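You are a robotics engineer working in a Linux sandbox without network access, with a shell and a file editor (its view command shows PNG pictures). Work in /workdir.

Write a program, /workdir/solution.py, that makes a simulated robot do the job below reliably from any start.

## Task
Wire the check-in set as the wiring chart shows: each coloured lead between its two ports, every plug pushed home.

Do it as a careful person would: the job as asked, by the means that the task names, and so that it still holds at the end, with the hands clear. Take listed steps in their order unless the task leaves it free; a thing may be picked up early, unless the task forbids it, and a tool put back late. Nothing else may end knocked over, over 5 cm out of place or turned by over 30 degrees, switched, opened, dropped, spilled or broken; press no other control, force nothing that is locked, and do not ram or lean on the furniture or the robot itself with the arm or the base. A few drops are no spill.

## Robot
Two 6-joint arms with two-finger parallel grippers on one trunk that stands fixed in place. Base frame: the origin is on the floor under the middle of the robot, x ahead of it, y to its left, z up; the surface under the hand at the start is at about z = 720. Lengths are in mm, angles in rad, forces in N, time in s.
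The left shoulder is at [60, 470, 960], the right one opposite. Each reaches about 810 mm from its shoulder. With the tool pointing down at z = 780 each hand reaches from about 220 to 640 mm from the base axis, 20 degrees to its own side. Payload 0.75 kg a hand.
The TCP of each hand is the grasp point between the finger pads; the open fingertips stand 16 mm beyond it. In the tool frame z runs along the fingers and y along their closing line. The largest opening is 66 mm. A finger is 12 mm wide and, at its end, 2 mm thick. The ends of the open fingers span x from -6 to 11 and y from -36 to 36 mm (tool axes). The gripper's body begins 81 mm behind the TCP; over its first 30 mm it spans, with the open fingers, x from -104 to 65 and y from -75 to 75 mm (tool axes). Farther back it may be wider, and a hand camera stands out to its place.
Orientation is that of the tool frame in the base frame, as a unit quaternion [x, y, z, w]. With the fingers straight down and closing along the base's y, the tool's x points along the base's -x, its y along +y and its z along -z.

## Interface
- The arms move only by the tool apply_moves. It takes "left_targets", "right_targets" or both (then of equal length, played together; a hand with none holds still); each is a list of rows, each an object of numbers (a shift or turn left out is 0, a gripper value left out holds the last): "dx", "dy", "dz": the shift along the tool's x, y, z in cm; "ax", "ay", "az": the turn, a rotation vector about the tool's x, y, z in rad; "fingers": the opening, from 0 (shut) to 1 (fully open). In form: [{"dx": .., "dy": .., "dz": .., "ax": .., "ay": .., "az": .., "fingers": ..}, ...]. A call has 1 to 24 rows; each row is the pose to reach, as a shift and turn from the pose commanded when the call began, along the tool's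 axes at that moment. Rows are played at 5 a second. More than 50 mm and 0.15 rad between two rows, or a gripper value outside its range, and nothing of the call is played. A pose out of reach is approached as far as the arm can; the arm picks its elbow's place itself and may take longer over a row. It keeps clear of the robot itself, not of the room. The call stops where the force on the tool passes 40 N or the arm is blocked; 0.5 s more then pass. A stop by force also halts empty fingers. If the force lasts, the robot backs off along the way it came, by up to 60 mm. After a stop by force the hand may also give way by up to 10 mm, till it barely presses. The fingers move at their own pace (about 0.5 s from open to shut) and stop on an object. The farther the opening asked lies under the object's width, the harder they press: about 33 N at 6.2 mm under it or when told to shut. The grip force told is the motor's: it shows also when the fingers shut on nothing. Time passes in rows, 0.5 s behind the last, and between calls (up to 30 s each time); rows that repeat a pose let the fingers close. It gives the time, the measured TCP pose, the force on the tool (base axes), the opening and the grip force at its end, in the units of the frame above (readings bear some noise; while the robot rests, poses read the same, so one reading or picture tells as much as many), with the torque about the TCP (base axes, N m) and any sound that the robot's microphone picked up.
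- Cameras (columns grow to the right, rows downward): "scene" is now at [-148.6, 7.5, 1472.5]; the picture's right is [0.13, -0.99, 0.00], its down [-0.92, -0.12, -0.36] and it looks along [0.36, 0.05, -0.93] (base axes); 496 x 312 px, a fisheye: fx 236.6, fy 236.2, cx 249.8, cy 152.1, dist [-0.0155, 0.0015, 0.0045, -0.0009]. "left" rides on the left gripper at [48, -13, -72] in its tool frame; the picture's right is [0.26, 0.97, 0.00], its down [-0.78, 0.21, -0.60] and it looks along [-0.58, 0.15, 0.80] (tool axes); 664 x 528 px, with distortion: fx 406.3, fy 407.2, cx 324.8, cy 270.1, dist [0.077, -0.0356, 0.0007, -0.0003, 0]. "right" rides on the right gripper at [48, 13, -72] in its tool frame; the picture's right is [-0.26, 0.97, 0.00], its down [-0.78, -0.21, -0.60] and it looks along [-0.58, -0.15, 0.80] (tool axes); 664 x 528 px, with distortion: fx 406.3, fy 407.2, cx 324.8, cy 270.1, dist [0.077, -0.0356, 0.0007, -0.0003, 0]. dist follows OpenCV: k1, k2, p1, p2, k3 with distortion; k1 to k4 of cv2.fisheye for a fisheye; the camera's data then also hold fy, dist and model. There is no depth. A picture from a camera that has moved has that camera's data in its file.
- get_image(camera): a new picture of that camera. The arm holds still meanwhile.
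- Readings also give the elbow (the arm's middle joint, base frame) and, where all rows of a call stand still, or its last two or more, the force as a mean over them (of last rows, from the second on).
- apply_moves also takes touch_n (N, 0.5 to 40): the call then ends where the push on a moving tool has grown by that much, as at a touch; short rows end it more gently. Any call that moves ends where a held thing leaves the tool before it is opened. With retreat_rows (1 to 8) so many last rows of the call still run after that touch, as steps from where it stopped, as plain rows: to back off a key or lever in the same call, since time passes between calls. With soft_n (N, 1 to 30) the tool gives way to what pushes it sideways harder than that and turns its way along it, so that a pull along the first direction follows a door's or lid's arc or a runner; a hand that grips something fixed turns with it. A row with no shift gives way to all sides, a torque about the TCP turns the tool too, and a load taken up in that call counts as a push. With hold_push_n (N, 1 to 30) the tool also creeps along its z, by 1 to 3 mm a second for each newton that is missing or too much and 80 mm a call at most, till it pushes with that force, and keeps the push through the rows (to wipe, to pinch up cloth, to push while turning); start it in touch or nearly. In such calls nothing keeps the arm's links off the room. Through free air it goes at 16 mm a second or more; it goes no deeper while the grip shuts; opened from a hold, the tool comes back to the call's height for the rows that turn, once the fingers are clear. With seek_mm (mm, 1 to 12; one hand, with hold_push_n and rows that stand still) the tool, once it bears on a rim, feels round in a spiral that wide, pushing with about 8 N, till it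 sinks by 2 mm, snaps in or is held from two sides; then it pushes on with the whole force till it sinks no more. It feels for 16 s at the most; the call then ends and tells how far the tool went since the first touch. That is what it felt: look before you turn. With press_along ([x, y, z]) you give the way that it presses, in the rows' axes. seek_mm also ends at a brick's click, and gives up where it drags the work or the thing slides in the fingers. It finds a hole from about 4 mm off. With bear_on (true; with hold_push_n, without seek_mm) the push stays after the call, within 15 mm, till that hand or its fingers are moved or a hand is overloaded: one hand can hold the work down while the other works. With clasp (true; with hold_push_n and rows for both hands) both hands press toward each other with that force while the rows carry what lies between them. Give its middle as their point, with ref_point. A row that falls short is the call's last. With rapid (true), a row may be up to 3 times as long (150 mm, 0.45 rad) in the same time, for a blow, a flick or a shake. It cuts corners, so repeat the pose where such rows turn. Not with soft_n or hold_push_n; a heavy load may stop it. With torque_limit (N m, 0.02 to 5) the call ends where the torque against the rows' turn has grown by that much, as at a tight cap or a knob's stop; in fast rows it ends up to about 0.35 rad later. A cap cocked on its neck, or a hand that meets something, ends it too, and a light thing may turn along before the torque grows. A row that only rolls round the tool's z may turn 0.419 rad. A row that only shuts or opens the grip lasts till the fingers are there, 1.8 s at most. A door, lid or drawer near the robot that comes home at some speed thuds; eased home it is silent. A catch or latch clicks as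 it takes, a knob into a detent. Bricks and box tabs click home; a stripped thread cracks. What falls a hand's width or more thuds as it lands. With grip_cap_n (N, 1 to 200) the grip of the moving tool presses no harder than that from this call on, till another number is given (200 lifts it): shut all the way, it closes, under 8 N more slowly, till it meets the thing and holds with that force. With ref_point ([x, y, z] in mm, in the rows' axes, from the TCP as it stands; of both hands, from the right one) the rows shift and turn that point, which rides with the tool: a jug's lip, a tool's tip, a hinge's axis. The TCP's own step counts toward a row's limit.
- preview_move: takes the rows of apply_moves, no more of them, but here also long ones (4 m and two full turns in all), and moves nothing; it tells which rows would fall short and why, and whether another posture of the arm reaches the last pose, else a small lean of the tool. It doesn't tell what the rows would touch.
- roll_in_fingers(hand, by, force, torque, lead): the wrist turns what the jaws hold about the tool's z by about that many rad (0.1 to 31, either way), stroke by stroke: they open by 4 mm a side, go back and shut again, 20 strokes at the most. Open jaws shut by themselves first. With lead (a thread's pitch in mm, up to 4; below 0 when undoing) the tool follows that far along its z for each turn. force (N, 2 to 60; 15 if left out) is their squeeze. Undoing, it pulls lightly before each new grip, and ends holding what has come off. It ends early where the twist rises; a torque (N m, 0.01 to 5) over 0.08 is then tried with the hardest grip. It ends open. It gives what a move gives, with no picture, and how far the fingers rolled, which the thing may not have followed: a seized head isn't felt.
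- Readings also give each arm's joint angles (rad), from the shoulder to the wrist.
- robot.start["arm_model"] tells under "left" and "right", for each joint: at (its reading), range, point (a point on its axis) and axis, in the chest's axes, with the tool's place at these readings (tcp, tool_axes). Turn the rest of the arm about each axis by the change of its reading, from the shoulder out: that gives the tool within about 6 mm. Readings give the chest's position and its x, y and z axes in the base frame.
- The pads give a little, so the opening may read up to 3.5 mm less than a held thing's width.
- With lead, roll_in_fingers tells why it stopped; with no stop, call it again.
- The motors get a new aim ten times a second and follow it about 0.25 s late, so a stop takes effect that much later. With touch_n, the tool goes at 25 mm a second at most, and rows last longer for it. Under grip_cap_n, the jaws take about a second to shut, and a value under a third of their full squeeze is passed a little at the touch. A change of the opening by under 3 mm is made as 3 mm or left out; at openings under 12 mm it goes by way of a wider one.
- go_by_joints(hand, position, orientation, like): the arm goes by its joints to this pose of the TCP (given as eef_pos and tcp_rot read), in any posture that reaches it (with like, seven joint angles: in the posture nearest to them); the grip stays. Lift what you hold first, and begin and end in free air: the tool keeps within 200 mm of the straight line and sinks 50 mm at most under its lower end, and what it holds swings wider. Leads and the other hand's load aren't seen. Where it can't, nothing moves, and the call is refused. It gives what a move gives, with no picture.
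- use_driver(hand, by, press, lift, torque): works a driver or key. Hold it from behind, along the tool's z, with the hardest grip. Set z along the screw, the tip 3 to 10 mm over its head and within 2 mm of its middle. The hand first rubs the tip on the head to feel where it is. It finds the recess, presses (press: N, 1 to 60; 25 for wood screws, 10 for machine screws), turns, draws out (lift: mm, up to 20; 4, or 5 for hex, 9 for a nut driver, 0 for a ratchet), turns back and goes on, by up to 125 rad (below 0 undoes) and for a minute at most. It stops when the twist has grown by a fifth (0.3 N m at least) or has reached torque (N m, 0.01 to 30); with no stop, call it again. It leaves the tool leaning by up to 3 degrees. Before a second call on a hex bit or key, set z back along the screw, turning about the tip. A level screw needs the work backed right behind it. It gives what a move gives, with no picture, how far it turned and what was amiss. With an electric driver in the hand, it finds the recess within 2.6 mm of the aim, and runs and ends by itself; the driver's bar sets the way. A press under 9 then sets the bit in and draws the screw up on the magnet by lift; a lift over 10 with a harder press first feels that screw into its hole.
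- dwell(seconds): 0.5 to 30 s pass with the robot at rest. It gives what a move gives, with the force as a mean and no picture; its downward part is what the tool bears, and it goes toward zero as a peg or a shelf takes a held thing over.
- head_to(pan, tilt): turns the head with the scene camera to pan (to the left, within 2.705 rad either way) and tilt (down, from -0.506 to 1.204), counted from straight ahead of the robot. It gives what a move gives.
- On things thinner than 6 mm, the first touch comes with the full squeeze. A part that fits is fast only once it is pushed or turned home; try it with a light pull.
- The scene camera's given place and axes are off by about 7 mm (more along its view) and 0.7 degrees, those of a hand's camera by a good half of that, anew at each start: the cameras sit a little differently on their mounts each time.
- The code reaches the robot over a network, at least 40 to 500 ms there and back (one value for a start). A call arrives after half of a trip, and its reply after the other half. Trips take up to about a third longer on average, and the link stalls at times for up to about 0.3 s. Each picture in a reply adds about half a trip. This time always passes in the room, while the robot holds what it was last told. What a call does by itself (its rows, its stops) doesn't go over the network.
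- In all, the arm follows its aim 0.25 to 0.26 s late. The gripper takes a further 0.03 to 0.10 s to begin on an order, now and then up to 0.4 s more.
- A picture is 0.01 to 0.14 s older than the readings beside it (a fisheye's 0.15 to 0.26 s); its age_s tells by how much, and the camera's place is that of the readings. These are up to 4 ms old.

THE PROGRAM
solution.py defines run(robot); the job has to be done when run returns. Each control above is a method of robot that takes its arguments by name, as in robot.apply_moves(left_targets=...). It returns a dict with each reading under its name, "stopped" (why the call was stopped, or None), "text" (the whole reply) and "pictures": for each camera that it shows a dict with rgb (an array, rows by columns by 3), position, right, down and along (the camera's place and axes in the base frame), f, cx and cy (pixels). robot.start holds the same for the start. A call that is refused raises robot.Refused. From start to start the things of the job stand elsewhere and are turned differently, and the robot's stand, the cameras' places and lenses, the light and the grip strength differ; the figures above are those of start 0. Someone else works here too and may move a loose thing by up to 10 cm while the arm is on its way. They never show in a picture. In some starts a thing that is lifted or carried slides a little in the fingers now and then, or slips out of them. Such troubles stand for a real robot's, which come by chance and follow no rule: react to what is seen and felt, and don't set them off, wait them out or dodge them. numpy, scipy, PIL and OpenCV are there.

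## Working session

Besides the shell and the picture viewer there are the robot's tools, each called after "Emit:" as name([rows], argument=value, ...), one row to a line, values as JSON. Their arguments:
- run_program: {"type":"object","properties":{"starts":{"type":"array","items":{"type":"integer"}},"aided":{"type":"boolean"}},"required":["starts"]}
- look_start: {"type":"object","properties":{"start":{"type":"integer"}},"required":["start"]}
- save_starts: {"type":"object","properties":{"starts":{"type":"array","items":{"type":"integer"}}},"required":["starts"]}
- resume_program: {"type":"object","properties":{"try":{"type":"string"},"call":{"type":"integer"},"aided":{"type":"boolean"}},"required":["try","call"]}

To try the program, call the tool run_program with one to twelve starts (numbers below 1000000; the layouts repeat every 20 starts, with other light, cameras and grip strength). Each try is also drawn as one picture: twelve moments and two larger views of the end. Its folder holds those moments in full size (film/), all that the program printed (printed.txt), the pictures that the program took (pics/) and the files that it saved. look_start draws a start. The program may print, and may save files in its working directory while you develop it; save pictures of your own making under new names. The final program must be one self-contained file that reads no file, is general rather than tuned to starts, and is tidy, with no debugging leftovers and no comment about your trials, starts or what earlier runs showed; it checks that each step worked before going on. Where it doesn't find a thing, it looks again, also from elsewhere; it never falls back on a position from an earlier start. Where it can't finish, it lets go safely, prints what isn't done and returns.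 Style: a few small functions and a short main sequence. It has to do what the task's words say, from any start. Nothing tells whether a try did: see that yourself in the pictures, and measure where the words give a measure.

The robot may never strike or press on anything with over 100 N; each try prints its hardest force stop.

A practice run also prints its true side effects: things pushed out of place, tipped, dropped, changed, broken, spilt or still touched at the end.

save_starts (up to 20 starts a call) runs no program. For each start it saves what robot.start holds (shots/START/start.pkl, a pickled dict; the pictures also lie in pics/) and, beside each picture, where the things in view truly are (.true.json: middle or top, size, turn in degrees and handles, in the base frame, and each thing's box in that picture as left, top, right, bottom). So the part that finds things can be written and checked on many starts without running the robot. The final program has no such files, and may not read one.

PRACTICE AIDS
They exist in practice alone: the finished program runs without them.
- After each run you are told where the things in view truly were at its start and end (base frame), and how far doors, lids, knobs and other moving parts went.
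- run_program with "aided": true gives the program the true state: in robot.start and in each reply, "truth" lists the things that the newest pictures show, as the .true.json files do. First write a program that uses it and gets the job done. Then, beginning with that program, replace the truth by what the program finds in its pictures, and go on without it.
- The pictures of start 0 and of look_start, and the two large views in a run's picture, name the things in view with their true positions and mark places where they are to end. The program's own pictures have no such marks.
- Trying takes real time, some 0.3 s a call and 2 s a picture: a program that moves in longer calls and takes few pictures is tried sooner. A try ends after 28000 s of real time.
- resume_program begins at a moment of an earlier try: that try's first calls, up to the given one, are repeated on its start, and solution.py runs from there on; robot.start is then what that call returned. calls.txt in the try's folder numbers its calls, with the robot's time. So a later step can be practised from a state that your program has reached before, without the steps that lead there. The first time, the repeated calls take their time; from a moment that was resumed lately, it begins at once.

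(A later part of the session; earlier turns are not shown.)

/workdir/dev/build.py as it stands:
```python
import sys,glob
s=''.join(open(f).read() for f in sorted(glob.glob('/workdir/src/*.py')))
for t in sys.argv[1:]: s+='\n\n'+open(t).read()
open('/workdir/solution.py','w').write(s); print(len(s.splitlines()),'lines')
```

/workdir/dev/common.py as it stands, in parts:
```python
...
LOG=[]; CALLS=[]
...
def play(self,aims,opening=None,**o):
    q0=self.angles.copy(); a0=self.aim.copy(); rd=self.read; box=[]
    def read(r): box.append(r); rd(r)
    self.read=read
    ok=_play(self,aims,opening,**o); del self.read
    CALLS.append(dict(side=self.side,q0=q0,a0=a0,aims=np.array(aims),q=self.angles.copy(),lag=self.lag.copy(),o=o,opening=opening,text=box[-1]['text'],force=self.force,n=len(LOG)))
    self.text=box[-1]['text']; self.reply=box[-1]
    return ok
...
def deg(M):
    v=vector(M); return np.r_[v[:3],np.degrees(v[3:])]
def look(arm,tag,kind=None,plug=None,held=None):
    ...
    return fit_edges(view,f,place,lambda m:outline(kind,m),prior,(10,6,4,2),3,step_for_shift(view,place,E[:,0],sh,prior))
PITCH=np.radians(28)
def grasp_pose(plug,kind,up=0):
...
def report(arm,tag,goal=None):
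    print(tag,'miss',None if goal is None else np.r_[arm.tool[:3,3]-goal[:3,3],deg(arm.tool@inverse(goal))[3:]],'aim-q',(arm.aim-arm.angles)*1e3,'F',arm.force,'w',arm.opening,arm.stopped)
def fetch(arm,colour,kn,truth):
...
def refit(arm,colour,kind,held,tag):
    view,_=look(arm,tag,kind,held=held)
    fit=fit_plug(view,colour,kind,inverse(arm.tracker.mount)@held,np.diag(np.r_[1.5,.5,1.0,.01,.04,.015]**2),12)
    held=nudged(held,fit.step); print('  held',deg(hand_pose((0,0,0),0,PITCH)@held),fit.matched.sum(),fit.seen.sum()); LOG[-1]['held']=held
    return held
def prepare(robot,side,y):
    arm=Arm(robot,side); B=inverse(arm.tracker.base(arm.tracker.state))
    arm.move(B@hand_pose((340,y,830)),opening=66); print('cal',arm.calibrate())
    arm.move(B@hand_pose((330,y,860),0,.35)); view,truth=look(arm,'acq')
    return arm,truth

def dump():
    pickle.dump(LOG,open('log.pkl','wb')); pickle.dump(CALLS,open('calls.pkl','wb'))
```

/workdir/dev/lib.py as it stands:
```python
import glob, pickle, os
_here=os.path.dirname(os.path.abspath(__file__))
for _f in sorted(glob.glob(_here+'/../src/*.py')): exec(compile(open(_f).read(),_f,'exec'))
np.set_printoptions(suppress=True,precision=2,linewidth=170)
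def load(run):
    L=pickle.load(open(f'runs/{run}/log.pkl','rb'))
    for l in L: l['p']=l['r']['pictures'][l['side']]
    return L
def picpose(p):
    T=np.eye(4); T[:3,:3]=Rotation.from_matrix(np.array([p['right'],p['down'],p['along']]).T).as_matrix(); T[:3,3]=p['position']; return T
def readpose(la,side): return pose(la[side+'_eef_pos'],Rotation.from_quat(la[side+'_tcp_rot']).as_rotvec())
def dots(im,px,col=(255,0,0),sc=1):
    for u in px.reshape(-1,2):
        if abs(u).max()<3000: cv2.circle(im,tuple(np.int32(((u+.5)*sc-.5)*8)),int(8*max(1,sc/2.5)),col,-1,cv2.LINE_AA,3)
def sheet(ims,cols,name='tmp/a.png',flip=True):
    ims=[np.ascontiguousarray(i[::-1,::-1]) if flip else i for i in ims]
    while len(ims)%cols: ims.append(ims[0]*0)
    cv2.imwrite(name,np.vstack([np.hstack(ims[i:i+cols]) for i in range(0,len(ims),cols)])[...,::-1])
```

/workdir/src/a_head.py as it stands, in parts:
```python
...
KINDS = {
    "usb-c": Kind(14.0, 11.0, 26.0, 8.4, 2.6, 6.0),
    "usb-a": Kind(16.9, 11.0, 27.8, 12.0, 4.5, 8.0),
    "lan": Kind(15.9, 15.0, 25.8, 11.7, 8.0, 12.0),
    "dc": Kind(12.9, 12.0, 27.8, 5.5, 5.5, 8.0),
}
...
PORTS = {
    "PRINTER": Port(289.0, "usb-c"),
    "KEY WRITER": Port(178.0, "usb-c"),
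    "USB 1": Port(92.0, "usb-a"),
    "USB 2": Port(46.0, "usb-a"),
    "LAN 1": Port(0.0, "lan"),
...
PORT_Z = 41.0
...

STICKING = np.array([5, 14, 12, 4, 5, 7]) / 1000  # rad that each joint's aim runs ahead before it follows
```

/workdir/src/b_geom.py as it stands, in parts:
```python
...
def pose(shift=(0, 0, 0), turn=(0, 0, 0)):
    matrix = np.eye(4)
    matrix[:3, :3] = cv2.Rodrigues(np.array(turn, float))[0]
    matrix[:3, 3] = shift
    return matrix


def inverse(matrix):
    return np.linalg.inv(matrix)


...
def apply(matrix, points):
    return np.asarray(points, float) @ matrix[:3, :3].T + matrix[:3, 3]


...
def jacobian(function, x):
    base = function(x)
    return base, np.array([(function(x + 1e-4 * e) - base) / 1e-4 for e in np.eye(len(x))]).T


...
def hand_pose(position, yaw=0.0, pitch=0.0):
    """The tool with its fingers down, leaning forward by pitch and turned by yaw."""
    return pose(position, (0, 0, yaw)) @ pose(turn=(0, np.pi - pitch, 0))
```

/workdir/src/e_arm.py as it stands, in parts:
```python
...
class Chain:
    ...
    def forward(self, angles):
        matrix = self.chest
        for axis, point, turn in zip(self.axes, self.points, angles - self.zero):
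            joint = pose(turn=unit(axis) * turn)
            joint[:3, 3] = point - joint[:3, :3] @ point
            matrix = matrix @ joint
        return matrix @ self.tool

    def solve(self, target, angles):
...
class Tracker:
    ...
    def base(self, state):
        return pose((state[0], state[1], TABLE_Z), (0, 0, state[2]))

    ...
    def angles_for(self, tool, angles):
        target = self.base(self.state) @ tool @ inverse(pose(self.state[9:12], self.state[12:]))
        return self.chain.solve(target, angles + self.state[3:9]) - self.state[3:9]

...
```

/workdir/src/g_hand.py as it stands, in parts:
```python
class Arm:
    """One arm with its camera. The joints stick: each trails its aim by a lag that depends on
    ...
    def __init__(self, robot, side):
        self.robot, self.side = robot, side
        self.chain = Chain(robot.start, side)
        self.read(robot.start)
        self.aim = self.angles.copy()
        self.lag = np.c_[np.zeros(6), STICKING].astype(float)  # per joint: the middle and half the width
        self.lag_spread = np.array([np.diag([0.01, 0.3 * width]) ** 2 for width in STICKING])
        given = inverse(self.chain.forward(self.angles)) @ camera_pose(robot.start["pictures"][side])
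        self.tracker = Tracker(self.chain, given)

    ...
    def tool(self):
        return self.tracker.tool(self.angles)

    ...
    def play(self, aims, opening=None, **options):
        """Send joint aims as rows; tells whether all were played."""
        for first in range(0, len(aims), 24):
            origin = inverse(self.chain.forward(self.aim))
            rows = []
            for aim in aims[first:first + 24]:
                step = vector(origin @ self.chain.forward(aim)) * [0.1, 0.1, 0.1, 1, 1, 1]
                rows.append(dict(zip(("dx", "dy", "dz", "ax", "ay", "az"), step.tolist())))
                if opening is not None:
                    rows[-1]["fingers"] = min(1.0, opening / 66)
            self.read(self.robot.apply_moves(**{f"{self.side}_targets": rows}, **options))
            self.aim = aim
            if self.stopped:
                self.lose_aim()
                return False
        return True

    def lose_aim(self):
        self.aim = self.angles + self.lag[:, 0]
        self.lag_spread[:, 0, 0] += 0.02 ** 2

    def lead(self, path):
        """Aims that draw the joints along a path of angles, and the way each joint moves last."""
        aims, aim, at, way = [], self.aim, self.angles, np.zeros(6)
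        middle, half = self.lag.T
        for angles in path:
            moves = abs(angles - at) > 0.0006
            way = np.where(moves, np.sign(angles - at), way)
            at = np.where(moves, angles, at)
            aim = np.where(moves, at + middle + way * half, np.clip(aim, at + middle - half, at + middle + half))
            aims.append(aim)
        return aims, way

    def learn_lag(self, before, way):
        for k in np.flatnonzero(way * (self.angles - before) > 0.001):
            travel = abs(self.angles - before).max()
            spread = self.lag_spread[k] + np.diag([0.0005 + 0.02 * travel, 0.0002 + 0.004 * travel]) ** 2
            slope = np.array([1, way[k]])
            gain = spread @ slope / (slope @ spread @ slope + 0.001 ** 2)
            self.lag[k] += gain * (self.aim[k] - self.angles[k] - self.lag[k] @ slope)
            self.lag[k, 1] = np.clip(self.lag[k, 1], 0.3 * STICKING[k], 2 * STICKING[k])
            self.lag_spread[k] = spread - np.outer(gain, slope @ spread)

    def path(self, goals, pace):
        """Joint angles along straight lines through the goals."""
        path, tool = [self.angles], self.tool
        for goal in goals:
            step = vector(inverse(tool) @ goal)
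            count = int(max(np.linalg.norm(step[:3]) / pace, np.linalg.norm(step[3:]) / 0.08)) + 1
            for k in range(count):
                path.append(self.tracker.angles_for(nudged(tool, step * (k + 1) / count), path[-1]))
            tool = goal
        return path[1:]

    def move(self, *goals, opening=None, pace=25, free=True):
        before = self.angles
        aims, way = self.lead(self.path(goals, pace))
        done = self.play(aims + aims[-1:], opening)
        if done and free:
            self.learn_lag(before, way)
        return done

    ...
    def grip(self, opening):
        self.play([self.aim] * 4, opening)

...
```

```bash
cd /workdir && python3 - <<'EOF'
s=open('src/g_hand.py').read()
s=s.replace("""        self.lag = np.c_[np.zeros(6), STICKING].astype(float)  # per joint: the middle and half the width
        self.lag_spread = np.array([np.diag([0.01, 0.3 * width]) ** 2 for width in STICKING])
""","""        self.lag = np.r_[np.zeros(6), STICKING]  # each joint's lag: its middle, and the part that the way adds
        self.lag_spread = np.diag(np.r_[np.full(6, 0.01), 0.25 * STICKING] ** 2)
""")
a=s.index("    def lose_aim"); b=s.index("    def path(")
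s=s[:a]+'''    def lead(self, path):
        """Aims that draw the joints along a path of angles, and the way each joint moves last."""
        aims, aim, at, way = [], self.aim, self.angles, np.zeros(6)
        middle, half = self.lag[:6], self.lag[6:]
        for angles in path:
            moves = abs(angles - at) > 0.0008
            way = np.where(moves, np.sign(angles - at), way)
            at = np.where(moves, angles, at)
            aim = np.where(moves, at + middle + way * half, np.clip(aim, at + middle - half, at + middle + half))
            aims.append(aim)
        return aims, way

    def learn_lag(self, before, way):
        way = way * (abs(self.angles - before) > 0.001)
        travel = np.linalg.norm(self.angles - before)
        self.lag_spread += np.diag(np.r_[np.full(6, 0.0003 + 0.008 * travel), (0.01 + 0.1 * travel) * STICKING] ** 2)
        slopes = jacobian(lambda a: self.chain.forward(a)[:3, 3], self.angles)[1]
        jitter = 0.004 * np.r_[-np.linalg.solve(slopes[:, :3], slopes[:, 3:]), np.eye(3)]  # turns about the TCP
        noise = np.diag(np.where(way, 0.001, 0.7 * STICKING) ** 2) + jitter @ jitter.T
        model = np.c_[np.eye(6), np.diag(way)]
        gain = self.lag_spread @ model.T @ inverse(model @ self.lag_spread @ model.T + noise)
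        self.lag += gain @ (self.aim - self.angles - model @ self.lag)
        self.lag[6:] = np.clip(self.lag[6:], 0.4 * STICKING, 1.8 * STICKING)
        self.lag_spread -= gain @ model @ self.lag_spread

'''+s[b:]
s=s.replace("""                self.lose_aim()
""","""                self.aim = self.angles.copy()
                self.lag_spread[:6, :6] += 0.008 ** 2 * np.eye(6)
""")
open('src/g_hand.py','w').write(s)
s=open('src/a_head.py').read()
s=s.replace("STICKING = np.array([5, 14, 12, 4, 5, 7]) / 1000","STICKING = np.array([5.5, 15, 9, 3, 3.5, 5]) / 1000")
s+="STIFFNESS = np.array([100, 100, 100, 50, 70, 30]) * 1000.0  # N mm per rad, of each joint\n"
open('src/a_head.py','w').write(s)
s=open('dev/common.py').read()
s=s.replace("PITCH=np.radians(28)","PITCH=np.radians(30)")
s+='''
def extra(arm): return [l for l in arm.text.split('\\n') if not l.startswith(('left_','right','chest','head','time','left joints'))]
'''
open('dev/common.py','w').write(s)
EOF
cat > dev/e4.py <<'EOF'
def insert(arm,colour,kn,port,truth,off=(0,0)):
    kind=KINDS[kn]; H=[fetch(arm,colour,kn,truth)]
    def at(x): return pose((x-kind.nose_length,PORTS[port].y+off[0],PORT_Z+off[1]))@inverse(H[0])
    def nose(): 
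        v=deg(arm.tool@H[0]@pose((kind.nose_length,0,0))); v[1]-=PORTS[port].y; v[2]-=PORT_Z; return v
    def see(tag):
        H[0]=refit(arm,colour,kind,H[0],tag); t=[t for t in LOG[-1]['truth'] if t['name']==colour+' plug' and t['centre'][2]>745 and abs(t['size'][0]-kind.width)<.6]
        t.sort(key=lambda t:abs(t['centre'][1]-arm.reply[arm.side+'_eef_pos'][1]))
        print('  NOSE',nose(),[(t['centre'],t['yaw'],t['tilt']) for t in t[:1]],extra(arm))
    for x in (-32,-20):
        arm.move(at(x)); report(arm,'appr',at(x)); see('appr')
    for x in (-13,-7,-2.5):
        g=arm.tool.copy(); g[:3,3]+=np.r_[x,off]-nose()[:3]
        a=arm.aim+arm.tracker.angles_for(g,arm.angles)-arm.angles
        arm.play([a,a]); report(arm,'creep',g); see('creep')
    lag=arm.aim-arm.angles; R=arm.tool[:3,:3]; H0=H[0]; I=np.zeros(3)
    for F in (0,2,4,6,8,10,12,14,16,18,20,22):
        x=(arm.tool@H0)[0,3]+kind.nose_length
        g=np.eye(4); g[:3,:3]=R; g[:3,3]=np.r_[x+(2 if F<3 else 0),PORTS[port].y+off[0],PORT_Z+off[1]]-R@apply(H0,[kind.nose_length,0,0])
        if F>0: I[1:]+=0.6*(g[:3,3]-arm.tool[:3,3])[1:]
        g[:3,3]+=I
        q=arm.tracker.angles_for(g,arm.angles)
        J=jacobian(lambda a:(arm.tracker.tool(a)@H0)[:3,3],arm.angles)[1]
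        a=q+lag+J[0]*F/STIFFNESS
        arm.play([(a+arm.aim)/2,a,a]); print('F',F,'I',I); report(arm,'push',pose(-I)@g); see('push')
        if arm.stopped: break
    if not arm.stopped:
        a=arm.angles+arm.lag[:6]; arm.play([(a+arm.aim)/2,a,a]); report(arm,'relax'); see('relax')
    arm.grip(34); look(arm,'open')
    arm.move(pose((-15,0,50))@arm.tool); look(arm,'end')
def run(robot):
  try:
    R=Arm(robot,'right'); B=inverse(R.tracker.base(R.tracker.state)); R.move(B@hand_pose((350,-380,1000)))
    arm,truth=prepare(robot,'left',40)
    insert(arm,'green','usb-a','USB 1',truth+robot.start['truth'])
  finally:
    dump()
EOF
python3 dev/build.py dev/common.py dev/e4.py
```

```text
685 lines
```

Emit:
run_program(starts=[0], aided=true)

```text
start 0: the program ran to its end; ended at 45 s after 55 calls; force stops 1, the hardest at 40 N; side effects: none; picture: runs/009_start0/film.png
truly, at the start (base frame, mm): green lead middle [372.0, 82.0, 723.0]; green plug middle [468.0, 168.0, 725.0], turned -78.0 degrees; green plug middle [494.0, 39.0, 725.0], turned -79.0 degrees; orange lead middle [368.0, 39.0, 724.0]; orange plug middle [481.0, 92.0, 725.0], turned -94.0 degrees; orange plug middle [474.0, -39.0, 725.0], turned -97.0 degrees; blue lead middle [345.0, -146.0, 723.0]; blue plug middle [454.0, -73.0, 727.0], turned -85.0 degrees; blue plug middle [462.0, -205.0, 727.0], turned -88.0 degrees; red lead middle [339.0, -161.0, 724.0]; red plug middle [479.0, -156.0, 726.0], turned -113.0 degrees; red plug middle [398.0, -264.0, 726.0], turned -111.0 degrees; short rail middle [375.0, 397.0, 728.0], turned 0.0 degrees
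truly, at the end (base frame, mm): green lead middle [383.0, 88.0, 733.0]; green plug middle [515.0, 42.0, 762.0], turned -90.0 degrees; orange lead middle [368.0, 37.0, 724.0]; orange plug middle [481.0, 92.0, 725.0], turned -94.0 degrees; blue lead middle [345.0, -146.0, 723.0]; blue plug middle [462.0, -205.0, 727.0], turned -88.0 degrees; red lead middle [339.0, -161.0, 724.0]; red plug middle [479.0, -156.0, 726.0], turned -113.0 degrees; red plug middle [398.0, -264.0, 726.0], turned -111.0 degrees; wiring chart middle [778.0, -108.0, 853.0], turned -93.0 degrees; short rail middle [375.0, 397.0, 728.0], turned 0.0 degrees; short rail middle [375.0, 443.0, 728.0], turned 0.0 degrees
 F [-21.7  15.8   0.1] w 15.8 None
look 16 push 43 shift [ 0. -0.  0.]
  held [ 20.6   0.2 -14.6   0.1   0.7  -0.3] 20 20
  NOSE [ 2.4 -0.  -0.3  0.1  1.1 -0.6] [([510.0, 42.0, 761.0], -90.0, 89)] []
F 12 I [ 0.  -0.1  0.9]
push miss [ 1.3  0.1  0.   0.  -0.1  0.3] aim-q [-55.9 -14.1 -18.9 -38.2 -19.6  -1.7] F [-14.9   5.1  -1.5] w 15.8 None
look 17 push 43 shift [ 0.  -0.1 -0.3]
  held [ 20.5   0.2 -14.6   0.2   0.7  -0.4] 20 20
  NOSE [ 3.8 -0.  -0.3  0.   0.8 -0.3] [([511.0, 42.0, 761.0], -90.0, 89)] []
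F 14 I [ 0.  -0.1  1. ]
push miss [ 0.2  0.1 -0.2  0.2 -0.   0.1] aim-q [-66.1 -15.1 -27.  -42.8 -20.6   0.9] F [-27.2  19.4  -0.6] w 15.8 None
look 18 push 41 shift [-0.1 -0.   0. ]
  held [ 20.6   0.2 -14.6   0.3   0.7  -0.4] 19 20
  NOSE [ 3.9  0.  -0.3  0.3  0.9 -0.5] [([511.0, 42.0, 761.0], -90.0, 89)] []
F 16 I [ 0.  -0.2  1.1]
push miss [ 0.6  0.2 -0.2  0.2  0.   0.2] aim-q [-74.  -19.  -27.9 -49.4 -25.    0.2] F [-23.5  12.8  -2.3] w 15.8 None
look 19 push 40 shift [-0.2 -0.2  0. ]
  held [ 20.8   0.3 -14.7   0.3   0.5  -0.3] 18 20
  NOSE [ 4.4  0.  -0.4  0.3  0.7 -0.4] [([511.0, 42.0, 761.0], -90.0, 89)] []
F 18 I [ 0.  -0.2  1.2]
push miss [ 1.   0.2  0.6  0.4 -0.   0. ] aim-q [-82.5 -21.5 -29.7 -53.8 -29.6   5.9] F [-29.2  20.4  -1.9] w 15.8 None
look 20 push 44 shift [ 0.4 -0.2  0.1]
  held [ 20.5   0.2 -15.3   0.2   2.2  -0.3] 19 19
  NOSE [ 5.4  0.  -0.3  0.4  2.5 -0.5] [([513.0, 42.0, 762.0], -90.0, 87)] []
F 20 I [ 0.  -0.2  0.8]
push miss [ 0.9 -0.1  1.1  0.2 -0.1  0.1] aim-q [-91.5 -22.2 -34.2 -59.1 -31.4   3. ] F [-27.7  12.4  -1.4] w 15.8 None
look 21 push 46 shift [-0.1  0.1 -0.1]
  held [ 20.3   0.3 -15.5   0.1   3.1  -0.2] 19 19
  NOSE [ 6.1  0.  -0.4  0.2  3.3 -0.3] [([513.0, 42.0, 762.0], -90.0, 87)] []
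F 22 I [ 0.  -0.2  0.2]
push miss [ 1.5 -0.7  0.9  0.3 -0.2  0.2] aim-q [0. 0. 0. 0. 0. 0.] F [ 2.  -3.9  1.3] w 15.8 stopped in row 3 (left hand): the force on the tool passed its limit at 40 N (the readings are from after the stop); the commanded pose is now the measured one
look 22 push 45 shift [-0.   0.6  0.3]
  held [ 20.1   0.2 -16.    0.    4.4  -0.2] 17 18
  NOSE [ 7.5 -0.1 -0.7  0.2  4.4 -0.2] [([515.0, 42.0, 762.0], -90.0, 86)] ['heard: snap', 'stops so far: 1, the hardest at 40 N', 'stopped in row 3 (left hand): the force on the tool passed its limit at 40 N (the readings are from after the stop); the commanded pose is now the measured one']
look 23 open 44 shift [ 0.1 -0.1 -0.1]
look 24 end 115 shift [ 0.3  0.  -0.1]
```

```bash
cd /workdir && grep -v "^look\|^  held" runs/009_start0/printed.txt | head -48
```

```text
cal True
pre miss [-0.2  1.6 -0.5  0.3  0.4  0.4] aim-q [ -3.1   5.   -0.4 -10.8  -9.2   7.9] F [-9.  11.8  2.9] w 33.8 None
  plug [-22.1  91.9   5.    0.3   0.   11.4] [-11.4   1.7  -0.5] 27 47
pre miss [-1.6 -2.1 -0.2 -0.1  0.1 -0.3] aim-q [  4.1   5.5  16.3 -11.8 -10.8   9.5] F [ 2.1 -2.5  3.2] w 33.8 None
  plug [-21.8  92.    5.    0.4  -0.3  11.5] [0.3 0.1 0. ] 46 57
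down miss [-0.4 -2.5  0.7 -0.  -0.1 -0.3] aim-q [ -6.9   2.5   5.6 -11.3 -13.6  13.1] F [-8.5 11.   4.3] w 33.8 None
down miss [-0.6 -0.6 -0.5 -0.1  0.  -0.3] aim-q [ -6.4 -22.9  14.  -11.2  -0.1  13.4] F [  9.5 -14.7  -6.7] w 33.8 None
  plug [-21.7  92.    5.1   0.2  -0.7  11.2] [ 0.1 -0.1  0.1] 45 55
held0 [ 21.    0.5 -14.4   0.2  -0.7   0. ]
shut miss [-0.3  1.1 -0.7 -0.1 -0.1  0.4] aim-q [ -5.3 -22.6  13.2  -8.2  -5.2   1.4] F [ 6.7 -8.7 -0.2] w 15.8 None
lift miss None aim-q [ -5.4 -29.6  19.7  -9.5  -8.3   3.9] F [  9.2 -13.7  -5.6] w 15.8 None
appr miss [ 1.9  1.5  0.3 -0.3 -0.1  0.3] aim-q [  7.7 -24.2  12.6 -11.4  -2.   -1.2] F [  9.  -11.8  -6.5] w 15.8 None
  NOSE [-30.4   1.1   0.6  -0.4   0.1   0.1] [([477.0, 43.0, 762.0], -90.0, 90)] []
appr miss [-0.2  0.6  0.2 -0.  -0.  -0. ] aim-q [-2.5  6.8 -5.6 -5.9 -0.5  0.1] F [-9.  10.9  3.2] w 15.8 None
  NOSE [-20.2   0.4   0.3  -0.1  -0.    0.3] [([487.0, 42.0, 762.0], -90.0, 90)] []
creep miss [-1.8 -0.9 -0.1  0.2 -0.  -0.1] aim-q [-7.   6.7 -5.9 -2.9 -4.2 -3.4] F [-9.1 11.6  2.4] w 15.8 None
  NOSE [-14.7  -0.7   0.1   0.1  -0.1   0.3] [([493.0, 41.0, 761.0], -90.0, 90)] []
creep miss [ 1.3  0.7 -0.2 -0.   0.1  0.1] aim-q [-4.   4.8 -2.2 -6.7 -5.4  1.3] F [-8.8 11.1  3.5] w 15.8 None
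  NOSE [-5.6  0.7 -0.5  0.2 -0.   0.2] [([502.0, 42.0, 761.0], -90.0, 90)] []
creep miss [-0.8 -1.   0.7 -0.1  0.  -0.1] aim-q [-5.8  6.3 -2.7 -7.9 -4.8  2.1] F [-9.3 12.4  3. ] w 15.8 None
  NOSE [-2.7 -1.   0.7 -0.   0.  -0.4] [([504.0, 41.0, 762.0], -90.0, 90)] []
F 0 I [0. 0. 0.]
push miss [ 0.1 -0.4 -0.1  0.   0.  -0. ] aim-q [-6.1  4.5  0.7 -9.  -6.7  3.7] F [-9.6 11.   3.5] w 15.8 None
  NOSE [-0.9 -0.4 -0.2 -0.   0.2 -0.5] [([506.0, 41.0, 761.0], -90.0, 90)] []
F 2 I [0.  0.2 0.1]
push miss [-0.7  0.2 -0.2  0.1 -0.  -0.2] aim-q [-15.4   4.9 -10.4 -11.3  -4.5   2.4] F [-10.7  10.9   3.5] w 15.8 None
  NOSE [ 0.4  0.1 -0.5  0.   0.9 -0.7] [([507.0, 42.0, 761.0], -90.0, 89)] []
F 4 I [0.  0.  0.3]
push miss [ 1.8  0.2 -0.5 -0.2 -0.1  0.3] aim-q [-20.2  -3.   -5.2 -18.5  -7.   -0.8] F [-8.   6.3  1.9] w 15.8 None
  NOSE [ 1.9 -0.2 -0.4 -0.2  0.9 -0.4] [([509.0, 41.0, 761.0], -90.0, 89)] []
F 6 I [0.  0.1 0.5]
push miss [ 0.2  0.  -0.2 -0.   0.1 -0.1] aim-q [-30.3  -2.6 -13.4 -26.9  -8.7   6.5] F [-13.9  11.4   2.2] w 15.8 None
  NOSE [ 1.9 -0.2 -0.4 -0.   1.1 -0.6] [([509.0, 42.0, 761.0], -90.0, 89)] []
F 8 I [0.  0.  0.6]
push miss [ 0.4  0.1 -0.2 -0.2  0.   0.4] aim-q [-39.3  -6.3 -15.9 -29.6 -12.3  -3.8] F [-11.2   5.    0.3] w 15.8 None
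  NOSE [ 2.4 -0.  -0.4 -0.2  1.1 -0.2] [([510.0, 42.0, 761.0], -90.0, 89)] []
F 10 I [0.  0.  0.7]
push miss [ 0.1  0.2 -0.2  0.1  0.1 -0.1] aim-q [-48.1  -9.  -19.6 -36.5 -16.    6.6] F [-21.7  15.8   0.1] w 15.8 None
  NOSE [ 2.4 -0.  -0.3  0.1  1.1 -0.6] [([510.0, 42.0, 761.0], -90.0, 89)] []
F 12 I [ 0.  -0.1  0.9]
push miss [ 1.3  0.1  0.   0.  -0.1  0.3] aim-q [-55.9 -14.1 -18.9 -38.2 -19.6  -1.7] F [-14.9   5.1  -1.5] w 15.8 None
  NOSE [ 3.8 -0.  -0.3  0.   0.8 -0.3] [([511.0, 42.0, 761.0], -90.0, 89)] []
F 14 I [ 0.  -0.1  1. ]
push miss [ 0.2  0.1 -0.2  0.2 -0.   0.1] aim-q [-66.1 -15.1 -27.  -42.8 -20.6   0.9] F [-27.2  19.4  -0.6] w 15.8 None
  NOSE [ 3.9  0.  -0.3  0.3  0.9 -0.5] [([511.0, 42.0, 761.0], -90.0, 89)] []
F 16 I [ 0.  -0.2  1.1]
push miss [ 0.6  0.2 -0.2  0.2  0.   0.2] aim-q [-74.  -19.  -27.9 -49.4 -25.    0.2] F [-23.5  12.8  -2.3] w 15.8 None
  NOSE [ 4.4  0.  -0.4  0.3  0.7 -0.4] [([511.0, 42.0, 761.0], -90.0, 89)] []
```

```bash
cd /workdir && cat > dev/col.py <<'EOF'
import sys,json; sys.path.insert(0,'dev')
from lib import *
ims=[]
for s in range(20):
    st=pickle.load(open(f'shots/{s}/start.pkl','rb'))
    for side in ('left','right'):
        im=st['pictures'][side]['rgb']; ims.append(cv2.resize(im,None,fx=.43,fy=.43,interpolation=cv2.INTER_AREA))
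sheet(ims,7)
EOF
python3 dev/col.py; ls shots/0 shots/0/pics; cat shots/0/pics/*left.true.json | head -c 600
```

```text
shots/0:
pics
start.pkl

shots/0/pics:
000_left.json
000_left.png
000_left.true.json
000_right.json
000_right.png
000_right.true.json
000_scene.json
000_scene.png
000_scene.true.json
{"time_s": 0.0, "things": [{"name": "green lead", "centre": [372.0, 82.0, 723.0], "corners": [[473.0, 35.0, 725.0], [449.0, 164.0, 725.0], [318.0, 118.0, 722.0], [335.0, 30.0, 722.0]], "top_z": 726.0, "box": [223, -3, 400, 206]}, {"name": "green plug", "centre": [468.0, 168.0, 725.0], "size": [14.0, 11.0, 42.0], "yaw": -78.0, "tilt": 90, "foot_top_z": [720.0, 731.0], "box": [370, 204, 388, 244]}, {"name": "green plug", "centre": [494.0, 39.0, 725.0], "size": [17.0, 11.0, 46.0], "yaw": -79.0, "tilt": 90, "foot_top_z": [720.0, 731.0], "box": [228, 198, 250, 243]}, {"name": "orange lead", "centre
```

View /workdir/tmp/a.png

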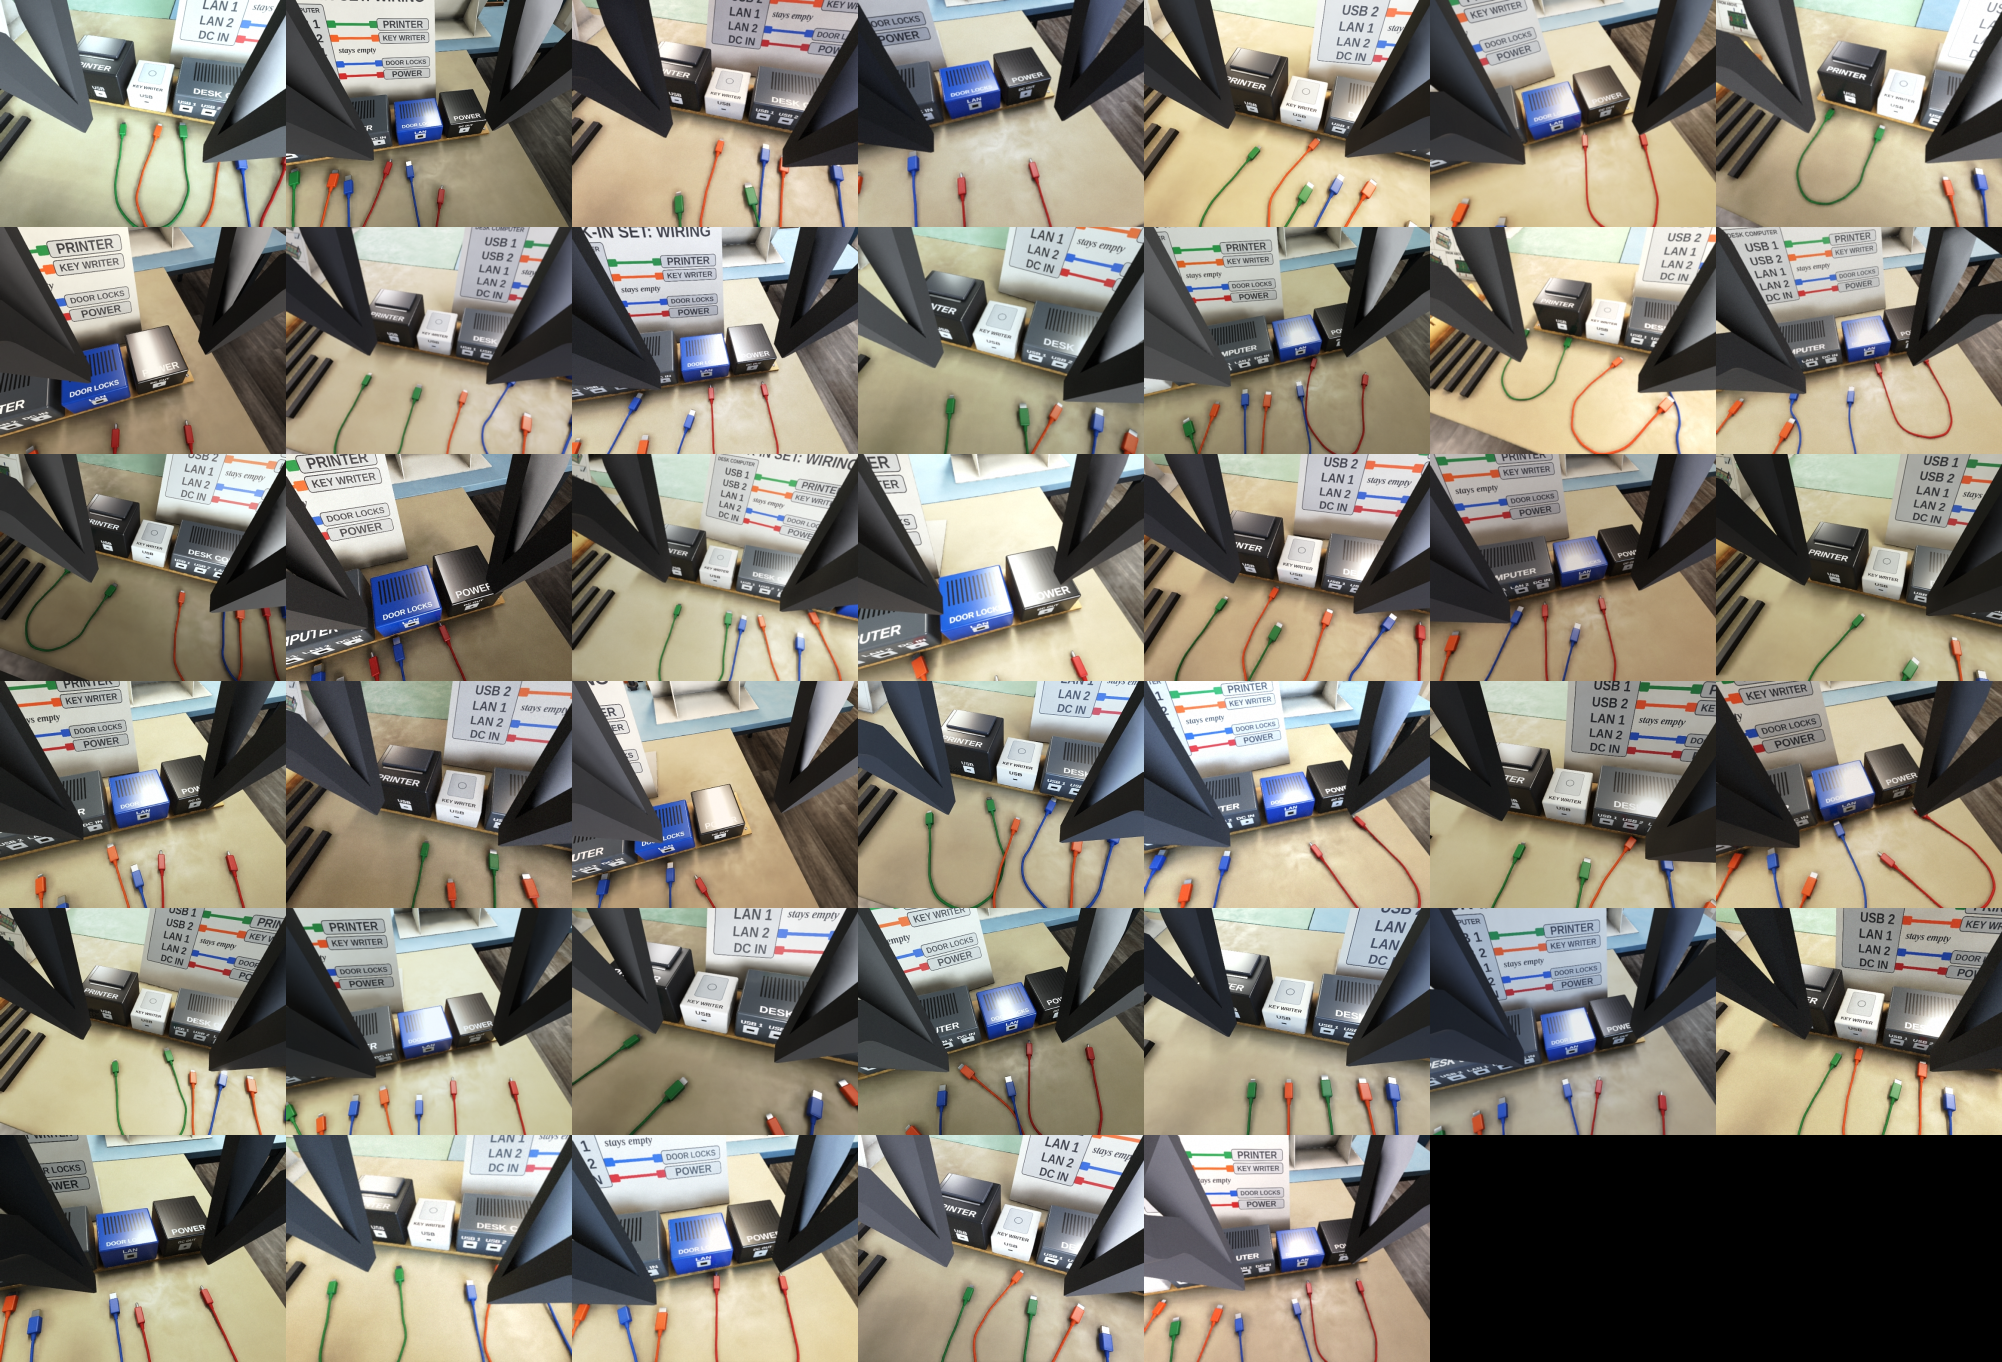

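```bash
cd /workdir && cat > dev/col2.py <<'EOF'
import sys,json; sys.path.insert(0,'dev')
from lib import *
for s in range(20):
    st=pickle.load(open(f'shots/{s}/start.pkl','rb'))
    for side in ('left','right'):
        im=st['pictures'][side]['rgb'].astype(np.float32); T=json.load(open(f'shots/{s}/pics/000_{side}.true.json'))['things']
        tab=np.median(im[:140,150:520].reshape(-1,3),0); out={}
        for t in T:
            if 'plug' not in t['name']: continue
            l,tp,r,b=t['box']
            if l<0 or tp<0 or r>663 or b>527: continue
            P=im[tp:b,l:r].reshape(-1,3); c=t['name'].split()[0]
            for nm,Q in (('raw',P),('wb',P/tab*tab.mean())):
                hsv=cv2.cvtColor(Q[None].astype(np.float32),cv2.COLOR_RGB2HSV)[0]; ch=Q.max(1)-Q.min(1)
                m=ch>np.percentile(ch,80)
                if np.median(ch[m])<45: continue
                h=(hsv[m,0]+60)%360-60; out.setdefault(c[0]+nm,[]).append(int(np.median(h)))
        print(s,side[0],tab,(tab/tab.mean()).round(2),' '.join(f'{k}{out[k]}' for k in ('oraw','rraw','owb','rwb','gwb','bwb') if k in out))
EOF
python3 dev/col2.py
```

```text
Traceback (most recent call last):
  File "/workdir/dev/col2.py", line 10, in <module>
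    l,tp,r,b=t['box']
             ~^^^^^^^
KeyError: 'box'
```

```bash
cd /workdir && sed -i "s/if 'plug' not in t\['name'\]: continue/if 'plug' not in t['name'] or 'box' not in t: continue/" dev/col2.py && python3 dev/col2.py
```

```text
0 l [203. 203. 171.] [1.06 1.06 0.89] oraw[20] owb[17] gwb[146, 150] bwb[226]
0 r [152. 141. 115.] [1.12 1.04 0.85] oraw[14] rraw[1, 2] owb[13] rwb[-3, -5] gwb[144] bwb[226, 226]
1 l [216. 193. 158.] [1.14 1.02 0.84] oraw[15, 13] owb[14, 11] gwb[144, 156] bwb[227, 227]
1 r [199. 189. 163.] [1.08 1.03 0.89] rraw[0, 0] rwb[-5, -6] bwb[226]
2 l [230. 211. 160.] [1.15 1.05 0.8 ] oraw[17, 16] owb[13, 13] gwb[140, 146] bwb[229]
2 r [221. 204. 161.] [1.13 1.04 0.82] rraw[4, 7] rwb[0, -2]
3 l [188. 170. 138.] [1.14 1.03 0.83] oraw[13] owb[10] gwb[143, 147] bwb[228]
3 r [149. 129. 105.] [1.17 1.01 0.82] rraw[2, 2] rwb[-2, -3]
4 l [200. 186. 156.] [1.11 1.03 0.86] oraw[14, 13] owb[11, 11] gwb[143, 144] bwb[227]
4 r [218. 208. 183.] [1.07 1.02 0.9 ] rraw[1, 1] rwb[-1, -3] bwb[226, 226]
5 l [165. 157. 127.] [1.1  1.05 0.85] oraw[15] owb[12] gwb[143, 149] bwb[227]
5 r [147. 134. 106.] [1.14 1.04 0.82] oraw[15, 15] rraw[4, 3] owb[14, 11] rwb[-3, -5] gwb[143] bwb[226, 227]
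6 l [235. 212. 163.] [1.16 1.04 0.8 ] oraw[16, 16] owb[13, 13] gwb[148, 143]
6 r [213. 199. 164.] [1.11 1.04 0.85] oraw[17, 17] rraw[3, 2] owb[16, 16] rwb[-3, -1] bwb[225, 228]
7 l [110. 100.  74.] [1.16 1.06 0.78] oraw[12, 12] rraw[0] owb[7, 8] rwb[-9] gwb[148, 146]
7 r [112.  96.  75.] [1.19 1.02 0.8 ] rraw[1] rwb[-8] bwb[228]
8 l [204. 197. 165.] [1.08 1.04 0.87] oraw[16, 15] owb[13, 12] gwb[141, 148] bwb[225, 226]
8 r [211. 196. 172.] [1.09 1.02 0.89] 
9 l [197. 171. 132.] [1.18 1.03 0.79] oraw[13, 14] rraw[3] owb[12, 11] rwb[-5] gwb[144, 145] bwb[228]
9 r [172. 148. 114.] [1.19 1.02 0.79] oraw[14] rraw[3, 4] owb[14] rwb[-5, -1] bwb[227, 229]
10 l [190. 176. 134.] [1.14 1.06 0.8 ] oraw[15] owb[12] gwb[144]
10 r [196. 186. 147.] [1.11 1.05 0.83] oraw[17, 17] rraw[3, 3] owb[16, 13] rwb[-2, -4] bwb[227]
11 l [151. 133. 104.] [1.17 1.03 0.8 ] oraw[12, 13] owb[10, 9] gwb[146, 155]
11 r [185. 157. 121.] [1.2  1.02 0.78] rraw[4] rwb[-5] bwb[227, 227]
12 l [179. 163. 131.] [1.14 1.03 0.83] oraw[15, 13] owb[12, 11] gwb[148, 149] bwb[227, 227]
12 r [223. 206. 170.] [1.12 1.03 0.85] rraw[3, 2] rwb[-10, -4] bwb[226, 226]
13 l [191. 179. 138.] [1.13 1.06 0.81] oraw[13] owb[11] gwb[141, 148] bwb[228]
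13 r [207. 190. 149.] [1.14 1.04 0.82] oraw[13, 17] rraw[5, 5] owb[12, 15] rwb[-3, 1] bwb[226, 229]
14 l [215. 209. 169.] [1.09 1.06 0.85] oraw[17, 15] owb[14, 12] gwb[139, 145] bwb[228]
14 r [210. 207. 174.] [1.07 1.05 0.88] oraw[19] rraw[4, 4] owb[16] rwb[0, -2] bwb[225, 227]
15 l [146. 133. 106.] [1.14 1.04 0.83] gwb[144, 144] bwb[227]
15 r [132. 124.  99.] [1.12 1.05 0.84] oraw[13] rraw[2, 1] owb[10] rwb[-3, -5] bwb[227, 227]
16 l [184. 171. 141.] [1.11 1.03 0.85] oraw[13, 12] owb[11, 10] gwb[146, 161] bwb[227]
16 r [175. 167. 150.] [1.07 1.02 0.91] rraw[-2, -2] rwb[-8, -5] bwb[225, 226]
17 l [219. 203. 157.] [1.13 1.05 0.81] oraw[15, 14] owb[12, 11] gwb[143, 156] bwb[229]
17 r [201. 195. 153.] [1.1  1.07 0.84] oraw[15] rraw[4, 5] owb[13] rwb[-2, -5] bwb[226, 229]
18 l [225. 211. 171.] [1.11 1.04 0.85] oraw[14] owb[10] gwb[143, 144] bwb[226]
18 r [230. 216. 178.] [1.11 1.04 0.86] oraw[18, 18] rraw[2, 6] owb[17, 16] rwb[-2, -2] bwb[224]
19 l [178. 163. 138.] [1.11 1.02 0.86] oraw[15, 12] owb[14, 11] gwb[146, 157] bwb[227]
19 r [202. 177. 150.] [1.15 1.   0.85] oraw[15, 13] rraw[0, 0] owb[16, 13] rwb[-7, -8] gwb[145] bwb[226, 227]
```

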